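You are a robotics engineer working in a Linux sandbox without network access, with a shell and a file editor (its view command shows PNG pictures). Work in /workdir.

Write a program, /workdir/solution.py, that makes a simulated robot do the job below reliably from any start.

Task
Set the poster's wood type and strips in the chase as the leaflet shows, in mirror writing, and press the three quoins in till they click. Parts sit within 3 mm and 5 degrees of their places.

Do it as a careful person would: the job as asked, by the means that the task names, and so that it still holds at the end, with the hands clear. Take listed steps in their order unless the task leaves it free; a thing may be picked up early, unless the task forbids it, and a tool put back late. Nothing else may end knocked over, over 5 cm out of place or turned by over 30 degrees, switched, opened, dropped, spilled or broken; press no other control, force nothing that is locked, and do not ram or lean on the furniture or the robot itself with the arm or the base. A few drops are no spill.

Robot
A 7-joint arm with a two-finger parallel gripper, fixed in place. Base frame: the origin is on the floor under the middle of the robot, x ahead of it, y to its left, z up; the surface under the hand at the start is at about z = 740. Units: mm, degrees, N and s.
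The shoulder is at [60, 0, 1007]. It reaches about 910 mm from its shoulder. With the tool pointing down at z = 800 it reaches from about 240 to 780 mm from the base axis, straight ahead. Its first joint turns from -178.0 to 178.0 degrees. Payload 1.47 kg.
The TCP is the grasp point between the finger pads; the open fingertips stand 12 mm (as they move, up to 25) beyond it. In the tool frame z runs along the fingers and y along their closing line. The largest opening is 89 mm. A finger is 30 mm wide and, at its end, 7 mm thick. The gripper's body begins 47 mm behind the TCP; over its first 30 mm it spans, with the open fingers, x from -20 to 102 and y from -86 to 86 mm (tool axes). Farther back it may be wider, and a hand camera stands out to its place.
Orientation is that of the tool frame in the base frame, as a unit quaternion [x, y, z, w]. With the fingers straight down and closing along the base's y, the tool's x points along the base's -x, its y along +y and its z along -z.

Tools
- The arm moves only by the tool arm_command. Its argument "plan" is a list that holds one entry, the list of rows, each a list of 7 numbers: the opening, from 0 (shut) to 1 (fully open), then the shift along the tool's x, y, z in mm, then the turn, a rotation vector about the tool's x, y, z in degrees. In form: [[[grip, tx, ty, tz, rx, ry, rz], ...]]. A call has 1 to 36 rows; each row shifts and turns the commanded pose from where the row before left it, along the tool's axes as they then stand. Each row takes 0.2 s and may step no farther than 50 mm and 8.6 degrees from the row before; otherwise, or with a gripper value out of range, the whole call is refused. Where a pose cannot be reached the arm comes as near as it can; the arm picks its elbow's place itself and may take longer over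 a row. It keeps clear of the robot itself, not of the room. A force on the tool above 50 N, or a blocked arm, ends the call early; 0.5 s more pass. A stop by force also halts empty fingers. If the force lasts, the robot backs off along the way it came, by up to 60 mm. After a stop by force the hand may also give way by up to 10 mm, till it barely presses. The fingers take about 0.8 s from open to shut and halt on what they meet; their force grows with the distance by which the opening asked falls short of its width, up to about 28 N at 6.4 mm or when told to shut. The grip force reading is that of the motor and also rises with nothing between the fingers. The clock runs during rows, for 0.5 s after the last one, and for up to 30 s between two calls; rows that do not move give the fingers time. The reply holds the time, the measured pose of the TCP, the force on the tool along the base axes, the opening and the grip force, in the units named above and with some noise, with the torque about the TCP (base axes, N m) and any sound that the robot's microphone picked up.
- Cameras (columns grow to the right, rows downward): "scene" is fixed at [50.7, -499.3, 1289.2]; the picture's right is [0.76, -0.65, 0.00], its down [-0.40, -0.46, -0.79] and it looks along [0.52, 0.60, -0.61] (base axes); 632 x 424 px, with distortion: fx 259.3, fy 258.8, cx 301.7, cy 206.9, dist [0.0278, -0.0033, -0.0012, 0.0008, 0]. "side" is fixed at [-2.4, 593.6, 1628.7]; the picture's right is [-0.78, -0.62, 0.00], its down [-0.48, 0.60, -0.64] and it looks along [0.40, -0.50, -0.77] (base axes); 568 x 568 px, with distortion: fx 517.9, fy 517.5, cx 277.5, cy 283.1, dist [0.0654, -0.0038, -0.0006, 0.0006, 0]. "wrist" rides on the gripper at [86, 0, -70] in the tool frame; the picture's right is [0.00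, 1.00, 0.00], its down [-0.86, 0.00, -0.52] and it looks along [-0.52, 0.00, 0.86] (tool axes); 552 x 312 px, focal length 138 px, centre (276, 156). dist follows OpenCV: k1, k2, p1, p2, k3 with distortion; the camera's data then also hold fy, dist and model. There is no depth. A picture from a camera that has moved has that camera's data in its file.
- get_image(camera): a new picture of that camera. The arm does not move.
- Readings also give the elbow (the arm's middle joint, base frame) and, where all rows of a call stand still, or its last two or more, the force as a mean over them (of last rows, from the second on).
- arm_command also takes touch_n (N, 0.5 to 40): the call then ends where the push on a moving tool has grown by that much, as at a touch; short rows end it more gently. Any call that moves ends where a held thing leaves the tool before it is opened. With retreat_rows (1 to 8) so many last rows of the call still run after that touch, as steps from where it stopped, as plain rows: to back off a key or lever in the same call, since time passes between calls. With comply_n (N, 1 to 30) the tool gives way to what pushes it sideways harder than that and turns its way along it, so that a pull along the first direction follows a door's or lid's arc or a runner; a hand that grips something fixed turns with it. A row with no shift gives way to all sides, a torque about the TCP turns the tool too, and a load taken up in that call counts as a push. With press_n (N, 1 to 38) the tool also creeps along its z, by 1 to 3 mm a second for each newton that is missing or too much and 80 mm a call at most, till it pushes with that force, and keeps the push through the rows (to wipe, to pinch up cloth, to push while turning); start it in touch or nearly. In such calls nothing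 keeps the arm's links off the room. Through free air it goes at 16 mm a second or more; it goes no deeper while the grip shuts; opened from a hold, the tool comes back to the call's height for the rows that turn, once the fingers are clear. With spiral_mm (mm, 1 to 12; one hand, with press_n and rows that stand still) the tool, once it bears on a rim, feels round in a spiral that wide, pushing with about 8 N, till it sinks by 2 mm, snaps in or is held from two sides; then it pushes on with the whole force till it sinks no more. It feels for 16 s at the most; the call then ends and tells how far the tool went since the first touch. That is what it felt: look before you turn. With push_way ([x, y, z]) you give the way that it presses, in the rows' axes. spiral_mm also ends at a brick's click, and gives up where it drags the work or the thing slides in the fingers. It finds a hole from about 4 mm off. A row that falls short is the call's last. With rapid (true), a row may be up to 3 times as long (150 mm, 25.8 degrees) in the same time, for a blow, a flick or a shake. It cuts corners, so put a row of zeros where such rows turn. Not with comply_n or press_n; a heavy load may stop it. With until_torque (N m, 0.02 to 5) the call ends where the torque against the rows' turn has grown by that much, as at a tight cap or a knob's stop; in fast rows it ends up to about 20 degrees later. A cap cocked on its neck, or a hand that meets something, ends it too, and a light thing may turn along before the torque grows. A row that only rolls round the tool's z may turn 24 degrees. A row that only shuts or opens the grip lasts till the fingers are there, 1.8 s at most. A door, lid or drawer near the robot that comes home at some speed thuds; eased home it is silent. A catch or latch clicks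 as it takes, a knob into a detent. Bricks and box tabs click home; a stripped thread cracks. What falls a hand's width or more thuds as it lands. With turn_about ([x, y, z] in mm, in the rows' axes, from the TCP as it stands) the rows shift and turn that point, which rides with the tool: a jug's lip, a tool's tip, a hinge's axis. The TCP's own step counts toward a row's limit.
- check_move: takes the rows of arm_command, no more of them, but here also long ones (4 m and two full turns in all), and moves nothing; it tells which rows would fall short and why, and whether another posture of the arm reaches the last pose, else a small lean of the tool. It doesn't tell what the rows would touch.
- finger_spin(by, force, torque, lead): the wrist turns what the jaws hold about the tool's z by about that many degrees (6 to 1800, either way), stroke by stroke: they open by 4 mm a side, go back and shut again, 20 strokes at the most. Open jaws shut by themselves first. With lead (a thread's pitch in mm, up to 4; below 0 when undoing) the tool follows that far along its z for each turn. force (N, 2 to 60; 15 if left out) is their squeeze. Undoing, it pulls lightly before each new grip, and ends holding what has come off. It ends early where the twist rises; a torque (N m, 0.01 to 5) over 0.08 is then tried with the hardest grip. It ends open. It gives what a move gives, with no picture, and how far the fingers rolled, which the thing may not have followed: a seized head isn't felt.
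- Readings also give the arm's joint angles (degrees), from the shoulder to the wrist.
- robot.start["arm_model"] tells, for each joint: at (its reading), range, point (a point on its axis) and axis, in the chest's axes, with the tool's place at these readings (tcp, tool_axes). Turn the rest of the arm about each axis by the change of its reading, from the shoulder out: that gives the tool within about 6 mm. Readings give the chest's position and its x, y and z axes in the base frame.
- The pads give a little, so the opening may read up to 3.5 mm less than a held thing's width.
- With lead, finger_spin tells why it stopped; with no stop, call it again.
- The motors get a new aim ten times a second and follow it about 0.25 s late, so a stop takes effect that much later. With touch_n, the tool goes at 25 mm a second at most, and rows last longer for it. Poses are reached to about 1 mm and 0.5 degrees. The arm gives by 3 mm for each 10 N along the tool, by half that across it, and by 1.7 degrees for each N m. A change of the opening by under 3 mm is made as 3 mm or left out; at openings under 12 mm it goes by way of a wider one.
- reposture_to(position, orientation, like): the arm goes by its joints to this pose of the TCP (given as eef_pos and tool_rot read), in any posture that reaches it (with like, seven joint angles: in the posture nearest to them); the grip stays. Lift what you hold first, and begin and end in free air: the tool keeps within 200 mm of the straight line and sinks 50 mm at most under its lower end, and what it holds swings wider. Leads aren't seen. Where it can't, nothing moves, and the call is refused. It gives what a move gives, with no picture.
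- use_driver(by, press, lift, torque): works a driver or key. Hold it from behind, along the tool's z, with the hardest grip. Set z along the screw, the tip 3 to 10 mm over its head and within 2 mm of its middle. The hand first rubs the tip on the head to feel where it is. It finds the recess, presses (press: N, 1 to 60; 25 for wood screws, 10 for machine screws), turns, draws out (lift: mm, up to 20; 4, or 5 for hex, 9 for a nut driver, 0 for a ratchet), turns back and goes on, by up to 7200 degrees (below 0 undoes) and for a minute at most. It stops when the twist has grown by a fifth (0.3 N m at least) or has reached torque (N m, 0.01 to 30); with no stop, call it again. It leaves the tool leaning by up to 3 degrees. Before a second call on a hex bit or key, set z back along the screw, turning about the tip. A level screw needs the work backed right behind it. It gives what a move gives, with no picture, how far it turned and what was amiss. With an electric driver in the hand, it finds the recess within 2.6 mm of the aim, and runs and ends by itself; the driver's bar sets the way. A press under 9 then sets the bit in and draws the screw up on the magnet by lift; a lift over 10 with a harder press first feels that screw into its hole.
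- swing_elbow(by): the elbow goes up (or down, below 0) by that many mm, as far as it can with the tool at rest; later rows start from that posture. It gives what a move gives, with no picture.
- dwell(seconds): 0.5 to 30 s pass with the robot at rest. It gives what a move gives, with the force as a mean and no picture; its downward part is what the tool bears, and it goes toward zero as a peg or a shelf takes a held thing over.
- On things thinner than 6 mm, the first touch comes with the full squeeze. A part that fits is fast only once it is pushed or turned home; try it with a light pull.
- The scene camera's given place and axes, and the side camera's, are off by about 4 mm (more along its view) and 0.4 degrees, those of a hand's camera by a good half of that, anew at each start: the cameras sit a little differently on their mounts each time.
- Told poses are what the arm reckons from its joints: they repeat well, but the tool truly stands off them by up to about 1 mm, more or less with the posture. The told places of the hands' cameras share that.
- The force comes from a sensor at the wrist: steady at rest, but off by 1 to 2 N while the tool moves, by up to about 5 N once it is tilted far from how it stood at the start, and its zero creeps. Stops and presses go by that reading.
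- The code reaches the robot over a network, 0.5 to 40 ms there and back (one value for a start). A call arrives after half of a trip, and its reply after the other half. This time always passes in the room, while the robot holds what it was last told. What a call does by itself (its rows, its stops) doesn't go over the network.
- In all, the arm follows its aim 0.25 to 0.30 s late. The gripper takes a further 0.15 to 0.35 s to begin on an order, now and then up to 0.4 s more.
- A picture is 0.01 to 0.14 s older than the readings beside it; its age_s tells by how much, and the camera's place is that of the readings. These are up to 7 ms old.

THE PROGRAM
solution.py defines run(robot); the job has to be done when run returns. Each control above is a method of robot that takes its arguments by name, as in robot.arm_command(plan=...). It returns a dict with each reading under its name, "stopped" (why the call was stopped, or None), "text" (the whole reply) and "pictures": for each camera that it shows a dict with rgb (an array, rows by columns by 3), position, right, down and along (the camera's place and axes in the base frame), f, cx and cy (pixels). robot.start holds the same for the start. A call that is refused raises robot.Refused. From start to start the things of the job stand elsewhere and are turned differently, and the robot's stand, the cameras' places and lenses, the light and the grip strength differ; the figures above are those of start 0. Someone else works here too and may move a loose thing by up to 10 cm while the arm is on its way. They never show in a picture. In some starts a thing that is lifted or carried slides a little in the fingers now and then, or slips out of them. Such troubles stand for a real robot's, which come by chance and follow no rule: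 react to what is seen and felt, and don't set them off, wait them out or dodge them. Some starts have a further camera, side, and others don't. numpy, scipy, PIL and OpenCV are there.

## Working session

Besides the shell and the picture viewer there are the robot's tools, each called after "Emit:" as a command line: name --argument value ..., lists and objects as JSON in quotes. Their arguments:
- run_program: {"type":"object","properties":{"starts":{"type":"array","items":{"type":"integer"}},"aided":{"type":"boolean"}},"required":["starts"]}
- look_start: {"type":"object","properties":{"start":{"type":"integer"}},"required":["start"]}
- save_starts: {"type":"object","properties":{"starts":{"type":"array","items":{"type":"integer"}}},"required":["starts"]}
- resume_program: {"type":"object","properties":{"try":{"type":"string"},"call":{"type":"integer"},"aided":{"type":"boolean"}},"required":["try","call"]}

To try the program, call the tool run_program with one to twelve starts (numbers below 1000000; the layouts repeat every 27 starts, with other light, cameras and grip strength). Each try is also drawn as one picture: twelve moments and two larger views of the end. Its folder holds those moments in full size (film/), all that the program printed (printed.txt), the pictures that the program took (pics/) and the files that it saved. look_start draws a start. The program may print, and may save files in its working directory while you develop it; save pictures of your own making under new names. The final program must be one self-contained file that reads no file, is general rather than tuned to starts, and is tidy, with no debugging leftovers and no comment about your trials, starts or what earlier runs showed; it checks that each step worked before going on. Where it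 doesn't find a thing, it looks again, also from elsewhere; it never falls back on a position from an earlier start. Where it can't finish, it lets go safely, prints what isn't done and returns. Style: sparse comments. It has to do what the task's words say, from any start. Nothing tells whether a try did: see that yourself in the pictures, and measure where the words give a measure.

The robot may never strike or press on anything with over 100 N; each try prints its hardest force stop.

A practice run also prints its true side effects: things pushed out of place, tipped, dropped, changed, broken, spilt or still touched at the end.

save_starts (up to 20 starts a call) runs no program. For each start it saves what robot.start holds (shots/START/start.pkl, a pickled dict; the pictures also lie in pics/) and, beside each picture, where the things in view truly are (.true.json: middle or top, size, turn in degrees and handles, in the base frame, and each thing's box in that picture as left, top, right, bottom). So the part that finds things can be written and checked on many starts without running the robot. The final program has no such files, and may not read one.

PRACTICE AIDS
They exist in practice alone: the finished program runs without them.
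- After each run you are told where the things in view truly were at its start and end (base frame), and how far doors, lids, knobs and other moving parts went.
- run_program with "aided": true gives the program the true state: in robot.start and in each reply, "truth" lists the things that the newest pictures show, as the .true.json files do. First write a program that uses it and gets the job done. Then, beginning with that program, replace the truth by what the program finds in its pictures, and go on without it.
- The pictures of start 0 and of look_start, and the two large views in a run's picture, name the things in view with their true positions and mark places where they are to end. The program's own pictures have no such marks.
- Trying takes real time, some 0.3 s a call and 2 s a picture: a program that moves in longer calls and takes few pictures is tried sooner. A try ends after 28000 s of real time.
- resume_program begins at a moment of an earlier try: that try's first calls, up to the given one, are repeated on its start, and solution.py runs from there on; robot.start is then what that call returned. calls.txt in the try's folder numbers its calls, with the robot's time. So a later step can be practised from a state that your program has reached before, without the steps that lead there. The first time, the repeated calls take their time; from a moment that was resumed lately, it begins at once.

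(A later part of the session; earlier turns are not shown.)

Emit:
run_program --starts '[2006,1024,1020,2007,2008,2009,2010,2011,2012,2013]' --aided true

```text
start 2006: the program ran to its end; ended at 1067 s after 674 calls; force stops 0; side effects: none; picture: runs/037_start2006/film.png
truly, at the start (base frame, mm): poster chase middle [479.0, 89.0, 750.0], turned -92.0 degrees; poster letter o block middle [582.0, 264.0, 756.0], turned 176.0 degrees; poster letter p block middle [582.0, 463.0, 756.0], turned -137.0 degrees; poster letter e block middle [390.0, 321.0, 756.0], turned -87.0 degrees; poster letter n block middle [320.0, 438.0, 756.0], turned -166.0 degrees; hare cut block middle [492.0, 440.0, 756.0], turned -93.0 degrees; poster letter s block middle [418.0, 440.0, 756.0], turned -88.0 degrees; poster letter t block middle [388.0, 373.0, 756.0], turned 44.0 degrees; poster letter u block middle [492.0, 365.0, 756.0], turned -93.0 degrees; poster letter d block middle [513.0, 305.0, 756.0], turned 145.0 degrees; poster letter i block middle [317.0, 277.0, 756.0], turned -96.0 degrees; poster letter o block middle [719.0, 367.0, 752.0], turned 86.0 degrees; long furniture strip middle [602.0, -242.0, 752.0], turned -89.0 degrees; long furniture strip middle [428.0, -242.0, 752.0], turned -89.0 degrees; dark furniture strip middle [554.0, -242.0, 752.0], turned -91.0 degrees; dark furniture strip middle [380.0, -242.0, 752.0], turned -91.0 degrees
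truly, at the end (base frame, mm): poster chase middle [479.0, 89.0, 750.0], turned -92.0 degrees; poster letter o block middle [517.0, 33.0, 757.0], turned -92.0 degrees; poster letter p block middle [519.0, 64.0, 757.0], turned -92.0 degrees; poster letter e block middle [520.0, 90.0, 757.0], turned -92.0 degrees; poster letter n block middle [521.0, 118.0, 757.0], turned -92.0 degrees; hare cut block middle [523.0, 156.0, 757.0], turned -92.0 degrees; poster letter s block middle [467.0, 34.0, 757.0], turned -92.0 degrees; poster letter t block middle [469.0, 62.0, 757.0], turned -92.0 degrees; poster letter u block middle [470.0, 90.0, 757.0], turned -92.0 degrees; poster letter d block middle [471.0, 120.0, 757.0], turned -92.0 degrees; poster letter i block middle [472.0, 142.0, 757.0], turned -92.0 degrees; poster letter o block middle [473.0, 165.0, 757.0], turned 88.0 degrees; long furniture strip middle [431.0, 102.0, 753.0], turned 87.0 degrees; long furniture strip middle [550.0, 97.0, 753.0], turned 88.0 degrees; dark furniture strip middle [486.0, 9.0, 753.0], turned -2.0 degrees; dark furniture strip middle [493.0, 189.0, 753.0], turned -2.0 degrees
The forme is set and the three quoins have clicked.
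15 u v yaw tilt z min [-1.  -0.8 -0.5  0.   0. ] max [ 0.9  0.3  0.5  0.   0. ]
done 20 clicks 3 cpu 86 {'POSTURE': 2, 'SHORT': 1, 'HALTED': 1, 'SURVEY': 1, 'NUDGE': 5}

start 1024: the program ran to its end; ended at 1002 s after 652 calls; force stops 0; side effects: none; picture: runs/037_start1024/film.png
truly, at the start (base frame, mm): poster chase middle [418.0, 400.0, 750.0], turned -45.0 degrees; poster letter o block middle [243.0, 691.0, 756.0], turned -41.0 degrees; poster letter p block middle [164.0, 553.0, 756.0], turned -45.0 degrees; poster letter e block middle [205.0, 519.0, 756.0], turned 29.0 degrees; poster letter n block middle [42.0, 581.0, 756.0], turned 111.0 degrees; hare cut block middle [168.0, 676.0, 756.0], turned -60.0 degrees; poster letter s block middle [115.0, 610.0, 756.0], turned -47.0 degrees; poster letter t block middle [91.0, 492.0, 756.0], turned -8.0 degrees; poster letter u block middle [237.0, 614.0, 756.0], turned -153.0 degrees; poster letter d block middle [273.0, 558.0, 756.0], turned 153.0 degrees; poster letter i block middle [171.0, 464.0, 756.0], turned 40.0 degrees; poster letter o block middle [334.0, 746.0, 752.0], turned 132.0 degrees; long furniture strip middle [726.0, 266.0, 752.0], turned -44.0 degrees; long furniture strip middle [603.0, 143.0, 752.0], turned -44.0 degrees; dark furniture strip middle [692.0, 232.0, 752.0], turned -46.0 degrees; dark furniture strip middle [569.0, 109.0, 752.0], turned -46.0 degrees
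truly, at the end (base frame, mm): poster chase middle [418.0, 400.0, 750.0], turned -45.0 degrees; poster letter o block middle [485.0, 391.0, 757.0], turned 135.0 degrees; poster letter p block middle [464.0, 412.0, 757.0], turned -45.0 degrees; poster letter e block middle [445.0, 431.0, 757.0], turned -45.0 degrees; poster letter n block middle [425.0, 451.0, 757.0], turned 135.0 degrees; hare cut block middle [398.0, 478.0, 757.0], turned -45.0 degrees; poster letter s block middle [451.0, 354.0, 757.0], turned 135.0 degrees; poster letter t block middle [431.0, 374.0, 757.0], turned -45.0 degrees; poster letter u block middle [411.0, 394.0, 757.0], turned -45.0 degrees; poster letter d block middle [390.0, 415.0, 757.0], turned -45.0 degrees; poster letter i block middle [374.0, 431.0, 757.0], turned 135.0 degrees; poster letter o block middle [358.0, 447.0, 757.0], turned 135.0 degrees; long furniture strip middle [376.0, 373.0, 753.0], turned -45.0 degrees; long furniture strip middle [460.0, 457.0, 753.0], turned 135.0 degrees; dark furniture strip middle [354.0, 478.0, 753.0], turned 45.0 degrees; dark furniture strip middle [482.0, 351.0, 753.0], turned 45.0 degrees
The forme is set and the three quoins have clicked.
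15 u v yaw tilt z min [-0.6 -0.4 -0.4  0.   0. ] max [ 1.3  0.5 -0.4  0.   0. ]
done 20 clicks 3 cpu 50 {'NUDGE': 6, 'POSTURE': 1, 'SHIFTED': 1}

start 1020: the program ran to its end; ended at 1340 s after 890 calls; force stops 0; side effects: none; picture: runs/037_start1020/film.png
truly, at the start (base frame, mm): poster chase middle [494.0, 172.0, 750.0], turned 68.0 degrees; poster letter o block middle [573.0, 554.0, 756.0], turned 111.0 degrees; poster letter p block middle [422.0, 490.0, 756.0], turned -176.0 degrees; poster letter e block middle [416.0, 358.0, 756.0], turned -102.0 degrees; poster letter n block middle [328.0, 536.0, 756.0], turned -144.0 degrees; hare cut block middle [492.0, 540.0, 756.0], turned -93.0 degrees; poster letter s block middle [362.0, 412.0, 756.0], turned 96.0 degrees; poster letter t block middle [344.0, 465.0, 756.0], turned 89.0 degrees; poster letter u block middle [492.0, 465.0, 756.0], turned -93.0 degrees; poster letter d block middle [492.0, 390.0, 756.0], turned -86.0 degrees; poster letter i block middle [424.0, 429.0, 756.0], turned -24.0 degrees; poster letter o block middle [680.0, 482.0, 752.0], turned 125.0 degrees; long furniture strip middle [719.0, -211.0, 748.0], turned -74.0 degrees; long furniture strip middle [427.0, -125.0, 752.0], turned -89.0 degrees; dark furniture strip middle [553.0, -125.0, 752.0], turned -91.0 degrees; dark furniture strip middle [379.0, -125.0, 752.0], turned -91.0 degrees
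truly, at the end (base frame, mm): poster chase middle [494.0, 172.0, 750.0], turned 68.0 degrees; poster letter o block middle [477.0, 238.0, 757.0], turned 68.0 degrees; poster letter p block middle [465.0, 210.0, 757.0], turned 68.0 degrees; poster letter e block middle [455.0, 185.0, 757.0], turned 68.0 degrees; poster letter n block middle [445.0, 159.0, 757.0], turned -112.0 degrees; hare cut block middle [430.0, 124.0, 757.0], turned 68.0 degrees; poster letter s block middle [524.0, 221.0, 757.0], turned 68.0 degrees; poster letter t block middle [513.0, 194.0, 757.0], turned 68.0 degrees; poster letter u block middle [502.0, 168.0, 757.0], turned 68.0 degrees; poster letter d block middle [491.0, 140.0, 757.0], turned 68.0 degrees; poster letter i block middle [483.0, 120.0, 757.0], turned 68.0 degrees; poster letter o block middle [474.0, 98.0, 757.0], turned -112.0 degrees; long furniture strip middle [425.0, 189.0, 753.0], turned 68.0 degrees; long furniture strip middle [536.0, 144.0, 753.0], turned 68.0 degrees; dark furniture strip middle [516.0, 249.0, 753.0], turned -22.0 degrees; dark furniture strip middle [447.0, 83.0, 753.0], turned -22.0 degrees
The forme is set and the three quoins have clicked.
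15 u v yaw tilt z min [-0.5 -1.5  0.3  0.   0. ] max [ 1.5  0.4  0.3  0.   0. ]
done 20 clicks 3 cpu 119 {'SHORT': 1, 'HALTED': 1, 'POSTURE': 4, 'LOST': 9, 'SEARCH': 9, 'STOP': 2, 'SLIP': 2, 'NUDGE': 7, 'SURVEY': 5, 'UNSEEN': 1}

start 2007: the program ran to its end; ended at 928 s after 606 calls; force stops 0; side effects: none; picture: runs/037_start2007/film.png
truly, at the start (base frame, mm): poster chase middle [491.0, 20.0, 750.0], turned -27.0 degrees; poster letter o block middle [598.0, 391.0, 756.0], turned 169.0 degrees; poster letter p block middle [423.0, 325.0, 756.0], turned -92.0 degrees; poster letter e block middle [373.0, 227.0, 756.0], turned 173.0 degrees; poster letter n block middle [357.0, 407.0, 756.0], turned -100.0 degrees; hare cut block middle [505.0, 391.0, 756.0], turned -99.0 degrees; poster letter s block middle [431.0, 399.0, 756.0], turned -94.0 degrees; poster letter t block middle [321.0, 302.0, 756.0], turned 97.0 degrees; poster letter u block middle [492.0, 292.0, 756.0], turned -15.0 degrees; poster letter d block middle [511.0, 217.0, 756.0], turned -38.0 degrees; poster letter i block middle [299.0, 250.0, 756.0], turned -3.0 degrees; poster letter o block middle [590.0, 282.0, 756.0], turned 137.0 degrees; long furniture strip middle [602.0, -276.0, 752.0], turned -84.0 degrees; long furniture strip middle [429.0, -292.0, 752.0], turned -84.0 degrees; dark furniture strip middle [554.0, -280.0, 752.0], turned -86.0 degrees; dark furniture strip middle [381.0, -297.0, 752.0], turned -86.0 degrees
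truly, at the end (base frame, mm): poster chase middle [491.0, 21.0, 750.0], turned -27.0 degrees; poster letter o block middle [419.0, 46.0, 757.0], turned 153.0 degrees; poster letter p block middle [531.0, 46.0, 757.0], turned -27.0 degrees; poster letter e block middle [507.0, 58.0, 757.0], turned -27.0 degrees; poster letter n block middle [482.0, 71.0, 757.0], turned 153.0 degrees; hare cut block middle [447.0, 88.0, 757.0], turned -27.0 degrees; poster letter s block middle [537.0, -13.0, 757.0], turned 153.0 degrees; poster letter t block middle [512.0, 0.0, 757.0], turned -27.0 degrees; poster letter u block middle [486.0, 12.0, 757.0], turned -27.0 degrees; poster letter d block middle [459.0, 26.0, 757.0], turned -27.0 degrees; poster letter i block middle [439.0, 36.0, 757.0], turned -27.0 degrees; poster letter o block middle [558.0, 33.0, 757.0], turned 153.0 degrees; long furniture strip middle [513.0, 88.0, 753.0], turned -27.0 degrees; long furniture strip middle [460.0, -19.0, 753.0], turned -26.0 degrees; dark furniture strip middle [405.0, 73.0, 753.0], turned 63.0 degrees; dark furniture strip middle [566.0, -7.0, 753.0], turned 63.0 degrees
The forme is set and the three quoins have clicked.
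15 u v yaw tilt z min [-0.5 -2.3 -0.5  0.   0. ] max [ 1.1 -0.2  0.5  0.   0. ]
done 20 clicks 3 cpu 46 {'POSTURE': 1, 'NUDGE': 2}

start 2008: the program ran to its end; ended at 1003 s after 665 calls; force stops 0; side effects: none; picture: runs/037_start2008/film.png
truly, at the start (base frame, mm): poster chase middle [488.0, 39.0, 750.0], turned -176.0 degrees; poster letter o block middle [604.0, 259.0, 756.0], turned -180.0 degrees; poster letter p block middle [463.0, 342.0, 756.0], turned -80.0 degrees; poster letter e block middle [471.0, 268.0, 756.0], turned 95.0 degrees; poster letter n block middle [395.0, 421.0, 756.0], turned 22.0 degrees; hare cut block middle [542.0, 448.0, 756.0], turned -153.0 degrees; poster letter s block middle [455.0, 417.0, 756.0], turned -82.0 degrees; poster letter t block middle [362.0, 352.0, 756.0], turned -27.0 degrees; poster letter u block middle [545.0, 334.0, 756.0], turned 155.0 degrees; poster letter d block middle [545.0, 276.0, 756.0], turned -80.0 degrees; poster letter i block middle [398.0, 260.0, 756.0], turned -85.0 degrees; poster letter o block middle [632.0, 387.0, 756.0], turned -25.0 degrees; long furniture strip middle [762.0, -276.0, 748.0], turned -101.0 degrees; long furniture strip middle [455.0, -226.0, 752.0], turned -91.0 degrees; dark furniture strip middle [581.0, -230.0, 752.0], turned -93.0 degrees; dark furniture strip middle [410.0, -268.0, 752.0], turned 89.0 degrees
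truly, at the end (base frame, mm): poster chase middle [489.0, 39.0, 750.0], turned -176.0 degrees; poster letter o block middle [563.0, 53.0, 757.0], turned -176.0 degrees; poster letter p block middle [468.0, -4.0, 757.0], turned -176.0 degrees; poster letter e block middle [494.0, -2.0, 757.0], turned -176.0 degrees; poster letter n block middle [522.0, 0.0, 757.0], turned 4.0 degrees; hare cut block middle [560.0, 3.0, 757.0], turned -176.0 degrees; poster letter s block middle [432.0, 44.0, 757.0], turned -176.0 degrees; poster letter t block middle [460.0, 46.0, 757.0], turned -176.0 degrees; poster letter u block middle [488.0, 48.0, 757.0], turned -176.0 degrees; poster letter d block middle [518.0, 50.0, 757.0], turned -176.0 degrees; poster letter i block middle [540.0, 52.0, 757.0], turned -176.0 degrees; poster letter o block middle [438.0, -6.0, 757.0], turned 4.0 degrees; long furniture strip middle [495.0, 89.0, 753.0], turned -176.0 degrees; long furniture strip middle [504.0, -31.0, 753.0], turned 4.0 degrees; dark furniture strip middle [410.0, 23.0, 753.0], turned -86.0 degrees; dark furniture strip middle [589.0, 36.0, 753.0], turned 94.0 degrees
The forme is set and the three quoins have clicked.
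15 u v yaw tilt z min [-0.1 -0.8 -0.2  0.   0. ] max [ 1.3  0.6 -0.2  0.   0. ]
done 20 clicks 3 cpu 51 {'POSTURE': 2, 'NUDGE': 7, 'RECHASE': 1}

start 2009: the program ran to its end; ended at 984 s after 632 calls; force stops 0; side effects: none; picture: runs/037_start2009/film.png
truly, at the start (base frame, mm): poster chase middle [435.0, 102.0, 750.0], turned -90.0 degrees; poster letter o block middle [665.0, 460.0, 752.0], turned 117.0 degrees; poster letter p block middle [419.0, 413.0, 756.0], turned -86.0 degrees; poster letter e block middle [419.0, 338.0, 756.0], turned 89.0 degrees; poster letter n block middle [345.0, 488.0, 756.0], turned -94.0 degrees; hare cut block middle [493.0, 488.0, 756.0], turned -93.0 degrees; poster letter s block middle [407.0, 471.0, 756.0], turned -123.0 degrees; poster letter t block middle [345.0, 413.0, 756.0], turned 89.0 degrees; poster letter u block middle [481.0, 397.0, 756.0], turned 132.0 degrees; poster letter d block middle [521.0, 333.0, 756.0], turned -35.0 degrees; poster letter i block middle [345.0, 338.0, 756.0], turned -91.0 degrees; poster letter o block middle [592.0, 389.0, 756.0], turned -160.0 degrees; long furniture strip middle [599.0, -177.0, 752.0], turned -86.0 degrees; long furniture strip middle [425.0, -187.0, 752.0], turned -86.0 degrees; dark furniture strip middle [551.0, -180.0, 752.0], turned -88.0 degrees; dark furniture strip middle [378.0, -190.0, 752.0], turned -88.0 degrees
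truly, at the end (base frame, mm): poster chase middle [436.0, 102.0, 750.0], turned -90.0 degrees; poster letter o block middle [427.0, 177.0, 757.0], turned -90.0 degrees; poster letter p block middle [476.0, 77.0, 757.0], turned -90.0 degrees; poster letter e block middle [476.0, 104.0, 757.0], turned -90.0 degrees; poster letter n block middle [476.0, 132.0, 757.0], turned -90.0 degrees; hare cut block middle [477.0, 170.0, 757.0], turned -90.0 degrees; poster letter s block middle [426.0, 46.0, 757.0], turned -90.0 degrees; poster letter t block middle [426.0, 74.0, 757.0], turned -90.0 degrees; poster letter u block middle [426.0, 102.0, 757.0], turned -90.0 degrees; poster letter d block middle [426.0, 132.0, 757.0], turned -90.0 degrees; poster letter i block middle [427.0, 154.0, 757.0], turned -90.0 degrees; poster letter o block middle [476.0, 47.0, 757.0], turned -90.0 degrees; long furniture strip middle [506.0, 112.0, 753.0], turned 90.0 degrees; long furniture strip middle [386.0, 112.0, 753.0], turned 90.0 degrees; dark furniture strip middle [445.0, 202.0, 753.0], turned 0.0 degrees; dark furniture strip middle [445.0, 21.0, 753.0], turned 0.0 degrees
The forme is set and the three quoins have clicked.
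15 u v yaw tilt z min [ 0.1 -1.9  0.3  0.   0. ] max [ 2.3 -0.1  0.3  0.   0. ]
done 20 clicks 3 cpu 51 {'POSTURE': 2, 'NUDGE': 2, 'MISSED': 1, 'LOST': 1, 'SEARCH': 1, 'SHIFTED': 1}

start 2010: the program ran to its end; ended at 984 s after 647 calls; force stops 0; side effects: none; picture: runs/037_start2010/film.png
truly, at the start (base frame, mm): poster chase middle [488.0, 75.0, 750.0], turned 180.0 degrees; poster letter o block middle [567.0, 269.0, 756.0], turned -125.0 degrees; poster letter p block middle [452.0, 444.0, 756.0], turned 123.0 degrees; poster letter e block middle [442.0, 272.0, 756.0], turned 8.0 degrees; poster letter n block middle [354.0, 428.0, 756.0], turned -175.0 degrees; hare cut block middle [530.0, 465.0, 756.0], turned 168.0 degrees; poster letter s block middle [309.0, 432.0, 756.0], turned -180.0 degrees; poster letter t block middle [344.0, 363.0, 756.0], turned 90.0 degrees; poster letter u block middle [488.0, 357.0, 756.0], turned -51.0 degrees; poster letter d block middle [498.0, 269.0, 756.0], turned -119.0 degrees; poster letter i block middle [351.0, 312.0, 756.0], turned -144.0 degrees; poster letter o block middle [550.0, 341.0, 756.0], turned -89.0 degrees; long furniture strip middle [712.0, -323.0, 748.0], turned -70.0 degrees; long furniture strip middle [433.0, -250.0, 752.0], turned 93.0 degrees; dark furniture strip middle [583.0, -230.0, 752.0], turned -102.0 degrees; dark furniture strip middle [375.0, -249.0, 752.0], turned -90.0 degrees
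truly, at the end (base frame, mm): poster chase middle [488.0, 75.0, 750.0], turned 180.0 degrees; poster letter o block middle [564.0, 83.0, 757.0], turned 180.0 degrees; poster letter p block middle [464.0, 34.0, 757.0], turned 180.0 degrees; poster letter e block middle [491.0, 34.0, 757.0], turned 180.0 degrees; poster letter n block middle [519.0, 34.0, 757.0], turned 180.0 degrees; hare cut block middle [557.0, 33.0, 757.0], turned 180.0 degrees; poster letter s block middle [432.0, 84.0, 757.0], turned 180.0 degrees; poster letter t block middle [461.0, 84.0, 757.0], turned 180.0 degrees; poster letter u block middle [489.0, 84.0, 757.0], turned 180.0 degrees; poster letter d block middle [519.0, 84.0, 757.0], turned 180.0 degrees; poster letter i block middle [541.0, 84.0, 757.0], turned 180.0 degrees; poster letter o block middle [433.0, 34.0, 757.0], turned 0.0 degrees; long furniture strip middle [498.0, 4.0, 753.0], turned 180.0 degrees; long furniture strip middle [499.0, 124.0, 753.0], turned 180.0 degrees; dark furniture strip middle [588.0, 64.0, 753.0], turned 90.0 degrees; dark furniture strip middle [409.0, 66.0, 753.0], turned 90.0 degrees
The forme is set and the three quoins have clicked.
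15 u v yaw tilt z min [-1.1 -0.7  0.5  0.   0. ] max [ 0.9  0.6  0.5  0.   0. ]
done 20 clicks 3 cpu 49 {'POSTURE': 1, 'NUDGE': 6, 'STOP': 2, 'SLIP': 2, 'LOST': 2, 'SEARCH': 2}

start 2011: the program ran to its end; ended at 941 s after 539 calls; force stops 0; side effects: none; picture: runs/037_start2011/film.png
truly, at the start (base frame, mm): poster chase middle [359.0, 421.0, 750.0], turned -139.0 degrees; poster letter o block middle [159.0, 718.0, 756.0], turned 111.0 degrees; poster letter p block middle [119.0, 542.0, 756.0], turned -38.0 degrees; poster letter e block middle [175.0, 492.0, 756.0], turned 137.0 degrees; poster letter n block middle [11.0, 510.0, 756.0], turned 132.0 degrees; hare cut block middle [145.0, 631.0, 756.0], turned 154.0 degrees; poster letter s block middle [63.0, 592.0, 756.0], turned -39.0 degrees; poster letter t block middle [70.0, 487.0, 756.0], turned 137.0 degrees; poster letter u block middle [183.0, 573.0, 756.0], turned 148.0 degrees; poster letter d block middle [225.0, 547.0, 756.0], turned -38.0 degrees; poster letter i block middle [104.0, 417.0, 756.0], turned 8.0 degrees; poster letter o block middle [257.0, 811.0, 752.0], turned -151.0 degrees; long furniture strip middle [655.0, 266.0, 752.0], turned -44.0 degrees; long furniture strip middle [532.0, 143.0, 752.0], turned -44.0 degrees; dark furniture strip middle [621.0, 232.0, 752.0], turned -46.0 degrees; dark furniture strip middle [466.0, 142.0, 752.0], turned -46.0 degrees
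truly, at the end (base frame, mm): poster chase middle [330.0, 374.0, 750.0], turned -138.0 degrees; poster letter o block middle [317.0, 307.0, 757.0], turned -138.0 degrees; poster letter p block middle [339.0, 327.0, 757.0], turned -138.0 degrees; poster letter e block middle [359.0, 345.0, 757.0], turned -138.0 degrees; poster letter n block middle [380.0, 364.0, 757.0], turned 42.0 degrees; hare cut block middle [408.0, 390.0, 757.0], turned -138.0 degrees; poster letter s block middle [64.0, 592.0, 756.0], turned -39.0 degrees; poster letter t block middle [70.0, 487.0, 756.0], turned 137.0 degrees; poster letter u block middle [184.0, 574.0, 756.0], turned 148.0 degrees; poster letter d block middle [225.0, 548.0, 756.0], turned -38.0 degrees; poster letter i block middle [104.0, 417.0, 756.0], turned 8.0 degrees; poster letter o block middle [390.0, 554.0, 752.0], turned -120.0 degrees; long furniture strip middle [655.0, 266.0, 752.0], turned -44.0 degrees; long furniture strip middle [384.0, 328.0, 753.0], turned 42.0 degrees; dark furniture strip middle [410.0, 434.0, 753.0], turned 132.0 degrees; dark furniture strip middle [466.0, 142.0, 752.0], turned -47.0 degrees
stopped: the O could not be set; not set: O; not set: I; not set: D; not set: U; not set: T; not set: S; not set: rule; not set: long strip; not set: dark strip; not set: short quoin; not set: short quoin; not set: long quoin; not clicked in: short quoin; not clicked in: short quoin; not clicked in: long quoin
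7 u v yaw tilt z min [-0.1 -1.3 -0.1  0.   0. ] max [ 1.6  0.1 -0.1  0.   0. ]
done 8 clicks 0 cpu 112 {'RECALIBRATE': 1, 'POSTURE': 1, 'SURVEY': 1, 'NUDGE': 1, 'FAIL': 1}

start 2012: the program ran to its end; ended at 1074 s after 680 calls; force stops 0; side effects: none; picture: runs/037_start2012/film.png
truly, at the start (base frame, mm): poster chase middle [381.0, 439.0, 750.0], turned -45.0 degrees; poster letter o block middle [337.0, 757.0, 752.0], turned -140.0 degrees; poster letter p block middle [114.0, 592.0, 756.0], turned -41.0 degrees; poster letter e block middle [167.0, 539.0, 756.0], turned 134.0 degrees; poster letter n block middle [25.0, 578.0, 756.0], turned -168.0 degrees; hare cut block middle [139.0, 672.0, 756.0], turned 119.0 degrees; poster letter s block middle [60.0, 645.0, 756.0], turned -42.0 degrees; poster letter t block middle [62.0, 539.0, 756.0], turned 134.0 degrees; poster letter u block middle [204.0, 643.0, 756.0], turned -41.0 degrees; poster letter d block middle [219.0, 592.0, 756.0], turned -41.0 degrees; poster letter i block middle [116.0, 472.0, 756.0], turned 133.0 degrees; poster letter o block middle [257.0, 685.0, 756.0], turned 72.0 degrees; long furniture strip middle [700.0, 290.0, 752.0], turned -45.0 degrees; long furniture strip middle [574.0, 170.0, 752.0], turned -45.0 degrees; dark furniture strip middle [665.0, 257.0, 752.0], turned -47.0 degrees; dark furniture strip middle [539.0, 137.0, 752.0], turned -47.0 degrees
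truly, at the end (base frame, mm): poster chase middle [381.0, 440.0, 750.0], turned -45.0 degrees; poster letter o block middle [321.0, 487.0, 757.0], turned -45.0 degrees; poster letter p block middle [427.0, 451.0, 757.0], turned -45.0 degrees; poster letter e block middle [408.0, 470.0, 757.0], turned -45.0 degrees; poster letter n block middle [388.0, 490.0, 757.0], turned 135.0 degrees; hare cut block middle [361.0, 517.0, 757.0], turned -45.0 degrees; poster letter s block middle [414.0, 393.0, 757.0], turned -45.0 degrees; poster letter t block middle [394.0, 413.0, 757.0], turned -45.0 degrees; poster letter u block middle [374.0, 433.0, 757.0], turned -45.0 degrees; poster letter d block middle [353.0, 455.0, 757.0], turned -45.0 degrees; poster letter i block middle [337.0, 470.0, 757.0], turned 135.0 degrees; poster letter o block middle [448.0, 429.0, 757.0], turned 135.0 degrees; long furniture strip middle [338.0, 412.0, 753.0], turned 135.0 degrees; long furniture strip middle [423.0, 496.0, 753.0], turned 135.0 degrees; dark furniture strip middle [318.0, 518.0, 753.0], turned 45.0 degrees; dark furniture strip middle [444.0, 390.0, 753.0], turned 45.0 degrees
The forme is set and the three quoins have clicked.
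15 u v yaw tilt z min [-0.2 -1.6  0.2  0.   0. ] max [ 1.4 -0.1  0.2  0.   0. ]
done 20 clicks 3 cpu 83 {'POSTURE': 1, 'SURVEY': 1, 'NUDGE': 5}

start 2013: the program ran to its end; ended at 1042 s after 664 calls; force stops 0; side effects: none; picture: runs/037_start2013/film.png
truly, at the start (base frame, mm): poster chase middle [556.0, 131.0, 750.0], turned -157.0 degrees; poster letter o block middle [675.0, 396.0, 756.0], turned -162.0 degrees; poster letter p block middle [518.0, 415.0, 756.0], turned -86.0 degrees; poster letter e block middle [543.0, 363.0, 756.0], turned 3.0 degrees; poster letter n block middle [498.0, 562.0, 752.0], turned -91.0 degrees; hare cut block middle [575.0, 509.0, 756.0], turned 93.0 degrees; poster letter s block middle [518.0, 490.0, 756.0], turned -88.0 degrees; poster letter t block middle [450.0, 310.0, 756.0], turned 99.0 degrees; poster letter u block middle [458.0, 505.0, 756.0], turned -135.0 degrees; poster letter d block middle [617.0, 345.0, 756.0], turned -172.0 degrees; poster letter i block middle [494.0, 354.0, 756.0], turned -89.0 degrees; poster letter o block middle [676.0, 332.0, 756.0], turned 159.0 degrees; long furniture strip middle [784.0, -219.0, 748.0], turned 84.0 degrees; long furniture strip middle [511.0, -183.0, 752.0], turned -86.0 degrees; dark furniture strip middle [663.0, -207.0, 752.0], turned 77.0 degrees; dark furniture strip middle [470.0, -141.0, 752.0], turned -88.0 degrees
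truly, at the end (base frame, mm): poster chase middle [556.0, 131.0, 750.0], turned -157.0 degrees; poster letter o block middle [622.0, 169.0, 757.0], turned 23.0 degrees; poster letter p block middle [550.0, 84.0, 757.0], turned -157.0 degrees; poster letter e block middle [574.0, 95.0, 757.0], turned -157.0 degrees; poster letter n block middle [600.0, 106.0, 757.0], turned -157.0 degrees; hare cut block middle [635.0, 121.0, 757.0], turned -157.0 degrees; poster letter s block middle [501.0, 117.0, 757.0], turned -157.0 degrees; poster letter t block middle [527.0, 128.0, 757.0], turned -157.0 degrees; poster letter u block middle [553.0, 140.0, 757.0], turned -157.0 degrees; poster letter d block middle [580.0, 152.0, 757.0], turned -157.0 degrees; poster letter i block middle [601.0, 160.0, 757.0], turned -157.0 degrees; poster letter o block middle [522.0, 72.0, 757.0], turned -157.0 degrees; long furniture strip middle [546.0, 180.0, 753.0], turned 23.0 degrees; long furniture strip middle [593.0, 71.0, 753.0], turned 23.0 degrees; dark furniture strip middle [652.0, 162.0, 753.0], turned 113.0 degrees; dark furniture strip middle [487.0, 90.0, 753.0], turned -67.0 degrees
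The forme is set and the three quoins have clicked.
15 u v yaw tilt z min [-0.3 -1.  -0.3  0.   0. ] max [ 0.9  0.4 -0.3  0.   0. ]
done 20 clicks 3 cpu 51 {'NUDGE': 4}
```

```bash
cd /workdir && ls && wc -l src/*.py && awk '/\] O /{n++} n>=2' runs/037_start2011/log.txt | head -120
```

```text
I.pkl
R.pkl
R40.pkl
build.sh
cal.pkl
cal0.npy
cases.pkl
collect.py
e1.py
e10.py
e11.py
e12.py
e13.py
e14.py
e15.py
e2.py
e3.py
e4.py
e5.py
e6.py
e7.py
e8.py
e9.py
ev.sh
explib.py
final.py
geo.py
good1.py
high.pkl
leaf.py
leaflets.pkl
lib.py
m1.py
m2.py
m3.py
meas.py
mont.py
mont2.py
old
ov.py
pics
resume.py
runs
sh_.py
shots
solution.py
src
start0
sub.py
t1.py
t10.py
t11.py
t12.py
t13.py
t14.py
t15.py
t16.py
t17.py
t18.py
t19.py
t2.py
t20.py
t21.py
t22.py
t23.py
t24.py
t25.py
t26.py
t27.py
t28.py
t29.py
t3.py
t30.py
t31.py
t32.py
t33.py
t34.py
t35.py
t36.py
t37.py
t38.py
t39.py
t4.py
t40.py
t41.py
t42.py
t43.py
t44.py
t45.py
t46.py
t47.py
t48.py
t49.py
t5.py
t50.py
t51.py
t52.py
t53.py
t54.py
t55.py
t56.py
t57.py
t58.py
t59.py
t6.py
t60.py
t61.py
t7.py
t8.py
t9.py
up.py
v
x_probe.py
x_stop.py
z_.py
zf.py
  136 src/a_arm.py
  174 src/b_view.py
  171 src/c_parts.py
  115 src/d_chase.py
   81 src/e_plan.py
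  313 src/f_bench.py
  495 src/g_job.py
   59 src/z_dev.py
 1544 total
[64|268] O [ 354.6  420.9  744.   315. ]
[66|272]   seen O [ 354.5  421.   745.   134.5] 0.91 0.91 [  -0.1    0.1    1.  -180.5]
[66|272]   seen D [ 354.1  421.4  745.   314.9] 0.77 0.52 [-0.5  0.5  1.  -0.1]
[66|275]   grip 180 0.00 (0, 0) 10 13.50 w 42.00 [-0.3 -0.2  0.2  0.1  0.3 -0. ]
[67|278]   hand [ 0.2  0. ] -1.00 0.79 42.00
[67|280]   stage 0.00 42.00
[67|287]   feel [ 0.9 -1.  -0.1  1.2] 2
[67|291]   feel [-0.4 -0.9  0.1  0.7] 2
[68|295]   set O [ 0.3 -1.6 -0.5] 0.90
[68|295] reglet [ 590.5  200.1  744.   135.6]
[70|299]   seen reglet [ 590.9  200.1  744.   134.9] 0.88 0.95 [ 0.4 -0.   0.  -0.7]
[70|302]   grip 180 0.00 (0, 0) 10 13.50 w 8.00 [ 0.8 -0.4 -0.2  0.1 -0.1 -0. ]
[71|305]   hand [ 0.4  0.6] -0.10 1.00 8.00
[71|307]   stage 0.00 8.00
[71|317]   feel [-0.2 -0.6  0.   1. ] 2
[72|321]   set reglet [18.2 -1.8 -0.1] 1.00
[72|322]   NUDGE 180
[72|327]   feel [ 0.6 -0.9 -0.1  0.9] 2
[73|330]   set reglet [ 1.4 -1.8  0. ] 1.00
[73|330] O [ 257.   810.6  744.    27. ]
[75|334]   seen O [ 257.8  810.5  740.    28.4] 0.84 1.00 [ 0.8 -0.1 -4.   1.4]
[75|334]   seen D [ 257.4  810.3  740.    27.9] 0.73 0.62 [ 0.4 -0.3 -4.   0.9]
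[75|334]   rest [ 390.5  553.   744.   240. ] 0.1
[75|337]   grip 90 0.00 (40, 0) 10 10.52 w 31.90 [-0.3 -0.   0.9  0.1 -0.  -0.2]
[75|341]   down [ 0.   0.  -2.9  0.   0.   0. ]
[75|343] O [ 390.5  553.   744.   240. ]
[77|347]   seen O [ 390.8  553.4  740.    60.2] 0.81 0.96 [   0.3    0.4   -4.  -179.8]
[77|347]   rest [ 390.5  553.   744.    60. ] 0.1
[77|350]   grip 90 0.00 (0, 0) 10 13.50 w 31.90 [-0.2 -0.2  0.4 -0.1  0.2  0.1]
[77|354]   down [ 0.   0.  -3.5  0.   0.   0. ]
[77|356] O [ 390.5  553.   744.    60. ]
[79|360]   seen O [ 391.4  553.7  740.    59.5] 0.80 0.97 [ 0.9  0.7 -4.  -0.5]
[79|360]   rest [ 390.5  553.   744.    60. ] 0.1
[79|363]   grip 270 0.00 (0, 0) 10 13.50 w 31.90 [ 0.3  0.8  0.4  0.1 -0.1 -0.1]
[79|367]   down [ 0.   0.  -3.2  0.   0.   0. ]
[79|369] O [ 390.5  553.   744.    60. ]
[81|373]   seen O [ 391.3  553.4  740.    59.8] 0.80 0.96 [ 0.8  0.3 -4.  -0.2]
[81|373]   rest [ 390.5  553.   744.    60. ] 0.1
[81|376]   grip 270 0.00 (0, 0) 10 13.50 w 31.90 [ 0.6  0.4 -0.3 -0.  -0.1  0.1]
[81|380]   down [ 0.   0.  -4.4  0.   0.   0. ]
[81|382] O [ 390.5  553.   744.    60. ]
[83|386]   seen O [ 391.4  553.8  740.    59.6] 0.80 0.96 [ 0.9  0.7 -4.  -0.4]
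[83|386]   rest [ 390.5  553.   744.    60. ] 0.1
[83|389]   grip 270 0.00 (0, 0) 10 13.50 w 31.90 [ 0.3  0.   0.1 -0.1 -0.   0. ]
[83|393]   down [ 0.  0. -4.  0.  0.  0.]
[83|395] O [ 390.5  553.   744.    60. ]
[85|399]   seen O [ 390.6  553.5  740.    59.9] 0.81 0.96 [ 0.1  0.5 -4.  -0.1]
[85|399]   rest [ 390.5  553.   744.    60. ] 0.1
[85|402]   grip 270 0.00 (0, 0) 10 13.50 w 31.90 [-0.1 -0.   0.1  0.1  0.1 -0.2]
[85|406]   down [ 0.   0.  -3.7  0.   0.   0. ]
[85|408] O [ 390.5  553.   744.    60. ]
[87|412]   seen O [ 391.   553.5  740.    59.9] 0.81 0.97 [ 0.4  0.5 -4.  -0.1]
[87|412]   rest [ 390.5  553.   744.    60. ] 0.1
[87|415]   grip 270 0.00 (0, 0) 10 13.50 w 31.90 [ 0.2  0.5  0.5  0.2  0.1  0. ]
[87|419]   down [ 0.   0.  -3.2  0.   0.   0. ]
[87|421] O [ 390.5  553.   744.    60. ]
[89|425]   seen O [ 390.6  554.2  740.    59.8] 0.80 0.96 [ 0.1  1.2 -4.  -0.2]
[89|425]   rest [ 390.5  553.   744.    60. ] 0.1
[89|428]   grip 270 0.00 (0, 0) 10 13.50 w 31.90 [ 0.2  0.   0.1  0.   0.  -0.1]
[89|432]   down [ 0.   0.  -3.9  0.   0.   0. ]
[89|434] O [ 390.5  553.   744.    60. ]
[91|438]   seen O [ 391.   553.4  740.    60. ] 0.81 0.96 [ 0.5  0.4 -4.   0. ]
[91|438]   rest [ 390.5  553.   744.    60. ] 0.1
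[91|441]   grip 270 0.00 (0, 0) 10 13.50 w 31.90 [-0.2  0.2  0.1 -0.1 -0.   0. ]
[91|445]   down [ 0.   0.  -3.7  0.   0.   0. ]
[91|447] O [ 390.5  553.   744.    60. ]
[93|451]   seen O [ 390.2  553.6  740.    59.7] 0.81 0.96 [-0.3  0.6 -4.  -0.3]
[93|451]   rest [ 390.5  553.   744.    60. ] 0.1
[93|454]   grip 270 0.00 (0, 0) 10 13.50 w 31.90 [-0.3 -0.   0.1  0.  -0.3  0.2]
[93|458]   down [ 0.   0.  -3.8  0.   0.   0. ]
[93|460] O [ 390.5  553.   744.    60. ]
[95|464]   seen O [ 390.1  553.6  740.    59.2] 0.79 0.96 [-0.4  0.6 -4.  -0.8]
[95|464]   rest [ 390.5  553.   744.    60. ] 0.1
[95|467]   grip 270 0.00 (0, 0) 10 13.50 w 31.90 [ 0.2  0.1  0.8 -0.1  0.1  0.1]
[95|471]   down [ 0.   0.  -3.2  0.   0.   0. ]
[95|473] O [ 390.5  553.   744.    60. ]
[97|477]   seen O [ 389.9  553.9  740.    59.4] 0.80 0.96 [-0.6  0.8 -4.  -0.6]
[97|477]   rest [ 390.5  553.   744.    60. ] 0.1
[97|480]   grip 270 0.00 (0, 0) 10 13.50 w 31.90 [ 0.2 -0.2  0.5 -0.  -0.3  0.1]
[97|484]   down [ 0.   0.  -3.5  0.   0.   0. ]
[97|486] O [ 390.5  553.   744.    60. ]
[99|490]   seen O [ 391.   553.6  740.    60. ] 0.82 0.97 [ 0.5  0.6 -4.   0. ]
[99|490]   rest [ 390.5  553.   744.    60. ] 0.1
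[99|493]   grip 270 0.00 (0, 0) 10 13.50 w 31.90 [-0.1 -0.  -0.1 -0.2  0.  -0.1]
[99|497]   down [ 0.  0. -4.  0.  0.  0.]
[99|499] O [ 390.5  553.   744.    60. ]
[101|503]   seen O [ 390.7  553.4  740.    59.5] 0.79 0.95 [ 0.2  0.4 -4.  -0.5]
[101|503]   rest [ 390.5  553.   744.    60. ] 0.1
[101|506]   grip 270 0.00 (0, 0) 10 13.50 w 31.90 [ 0.1 -0.4  0.1 -0.4 -0.1 -0.1]
[101|510]   down [ 0.   0.  -0.8  0.   0.   0. ]
[101|512] O [ 390.5  553.   744.    60. ]
[103|516]   seen O [ 390.3  553.3  740.    59.6] 0.80 0.97 [-0.2  0.3 -4.  -0.4]
[103|516]   rest [ 390.5  553.   744.    60. ] 0.1
[103|519]   grip 270 0.00 (0, 0) 10 13.50 w 31.90 [-0.5 -0.2 -0.2  0.  -0.   0. ]
[103|523]   down [ 0.   0.  -4.2  0.   0.   0. ]
[103|525] O [ 390.5  553.   744.    60. ]
[105|529]   seen O [ 390.7  553.5  740.    59.7] 0.82 0.97 [ 0.2  0.4 -4.  -0.3]
[105|529]   rest [ 390.5  553.   744.    60. ] 0.1
[105|532]   grip 270 0.00 (0, 0) 10 13.50 w 31.90 [-0.9 -0.3  0.2  0.2  0.1  0. ]
[105|536]   down [ 0.   0.  -3.6  0.   0.   0. ]
[105|538] FAIL Traceback (most recent call last):
  File "solution.py", line 1480, in run
    faults = job.work()
  File "solution.py", line 1467, in work
    self.fill(slot)
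    ~~~~~~~~~^^^^^^
  File "solution.py", line 1423, in fill
    raise Trouble(f"the {slot.kind.name} could not be set")
<run_path>.Trouble: the O could not be set

[105|539] truth dark strip [ 0.7 -1.3 -0.1  0.   0. ]
[105|539] truth long strip [ 1.6 -0.1 -0.1  0.   0. ]
[105|539] truth hare [ 0.2 -0.5 -0.1  0.   0. ]
[105|539] truth N [-0.1  0.  -0.1  0.   0. ]
[105|539] truth E [ 0.2  0.1 -0.1  0.   0. ]
[105|539] truth P [ 0.6  0.  -0.1  0.   0. ]
[105|539] truth O [ 0.4  0.1 -0.1  0.   0. ]
```

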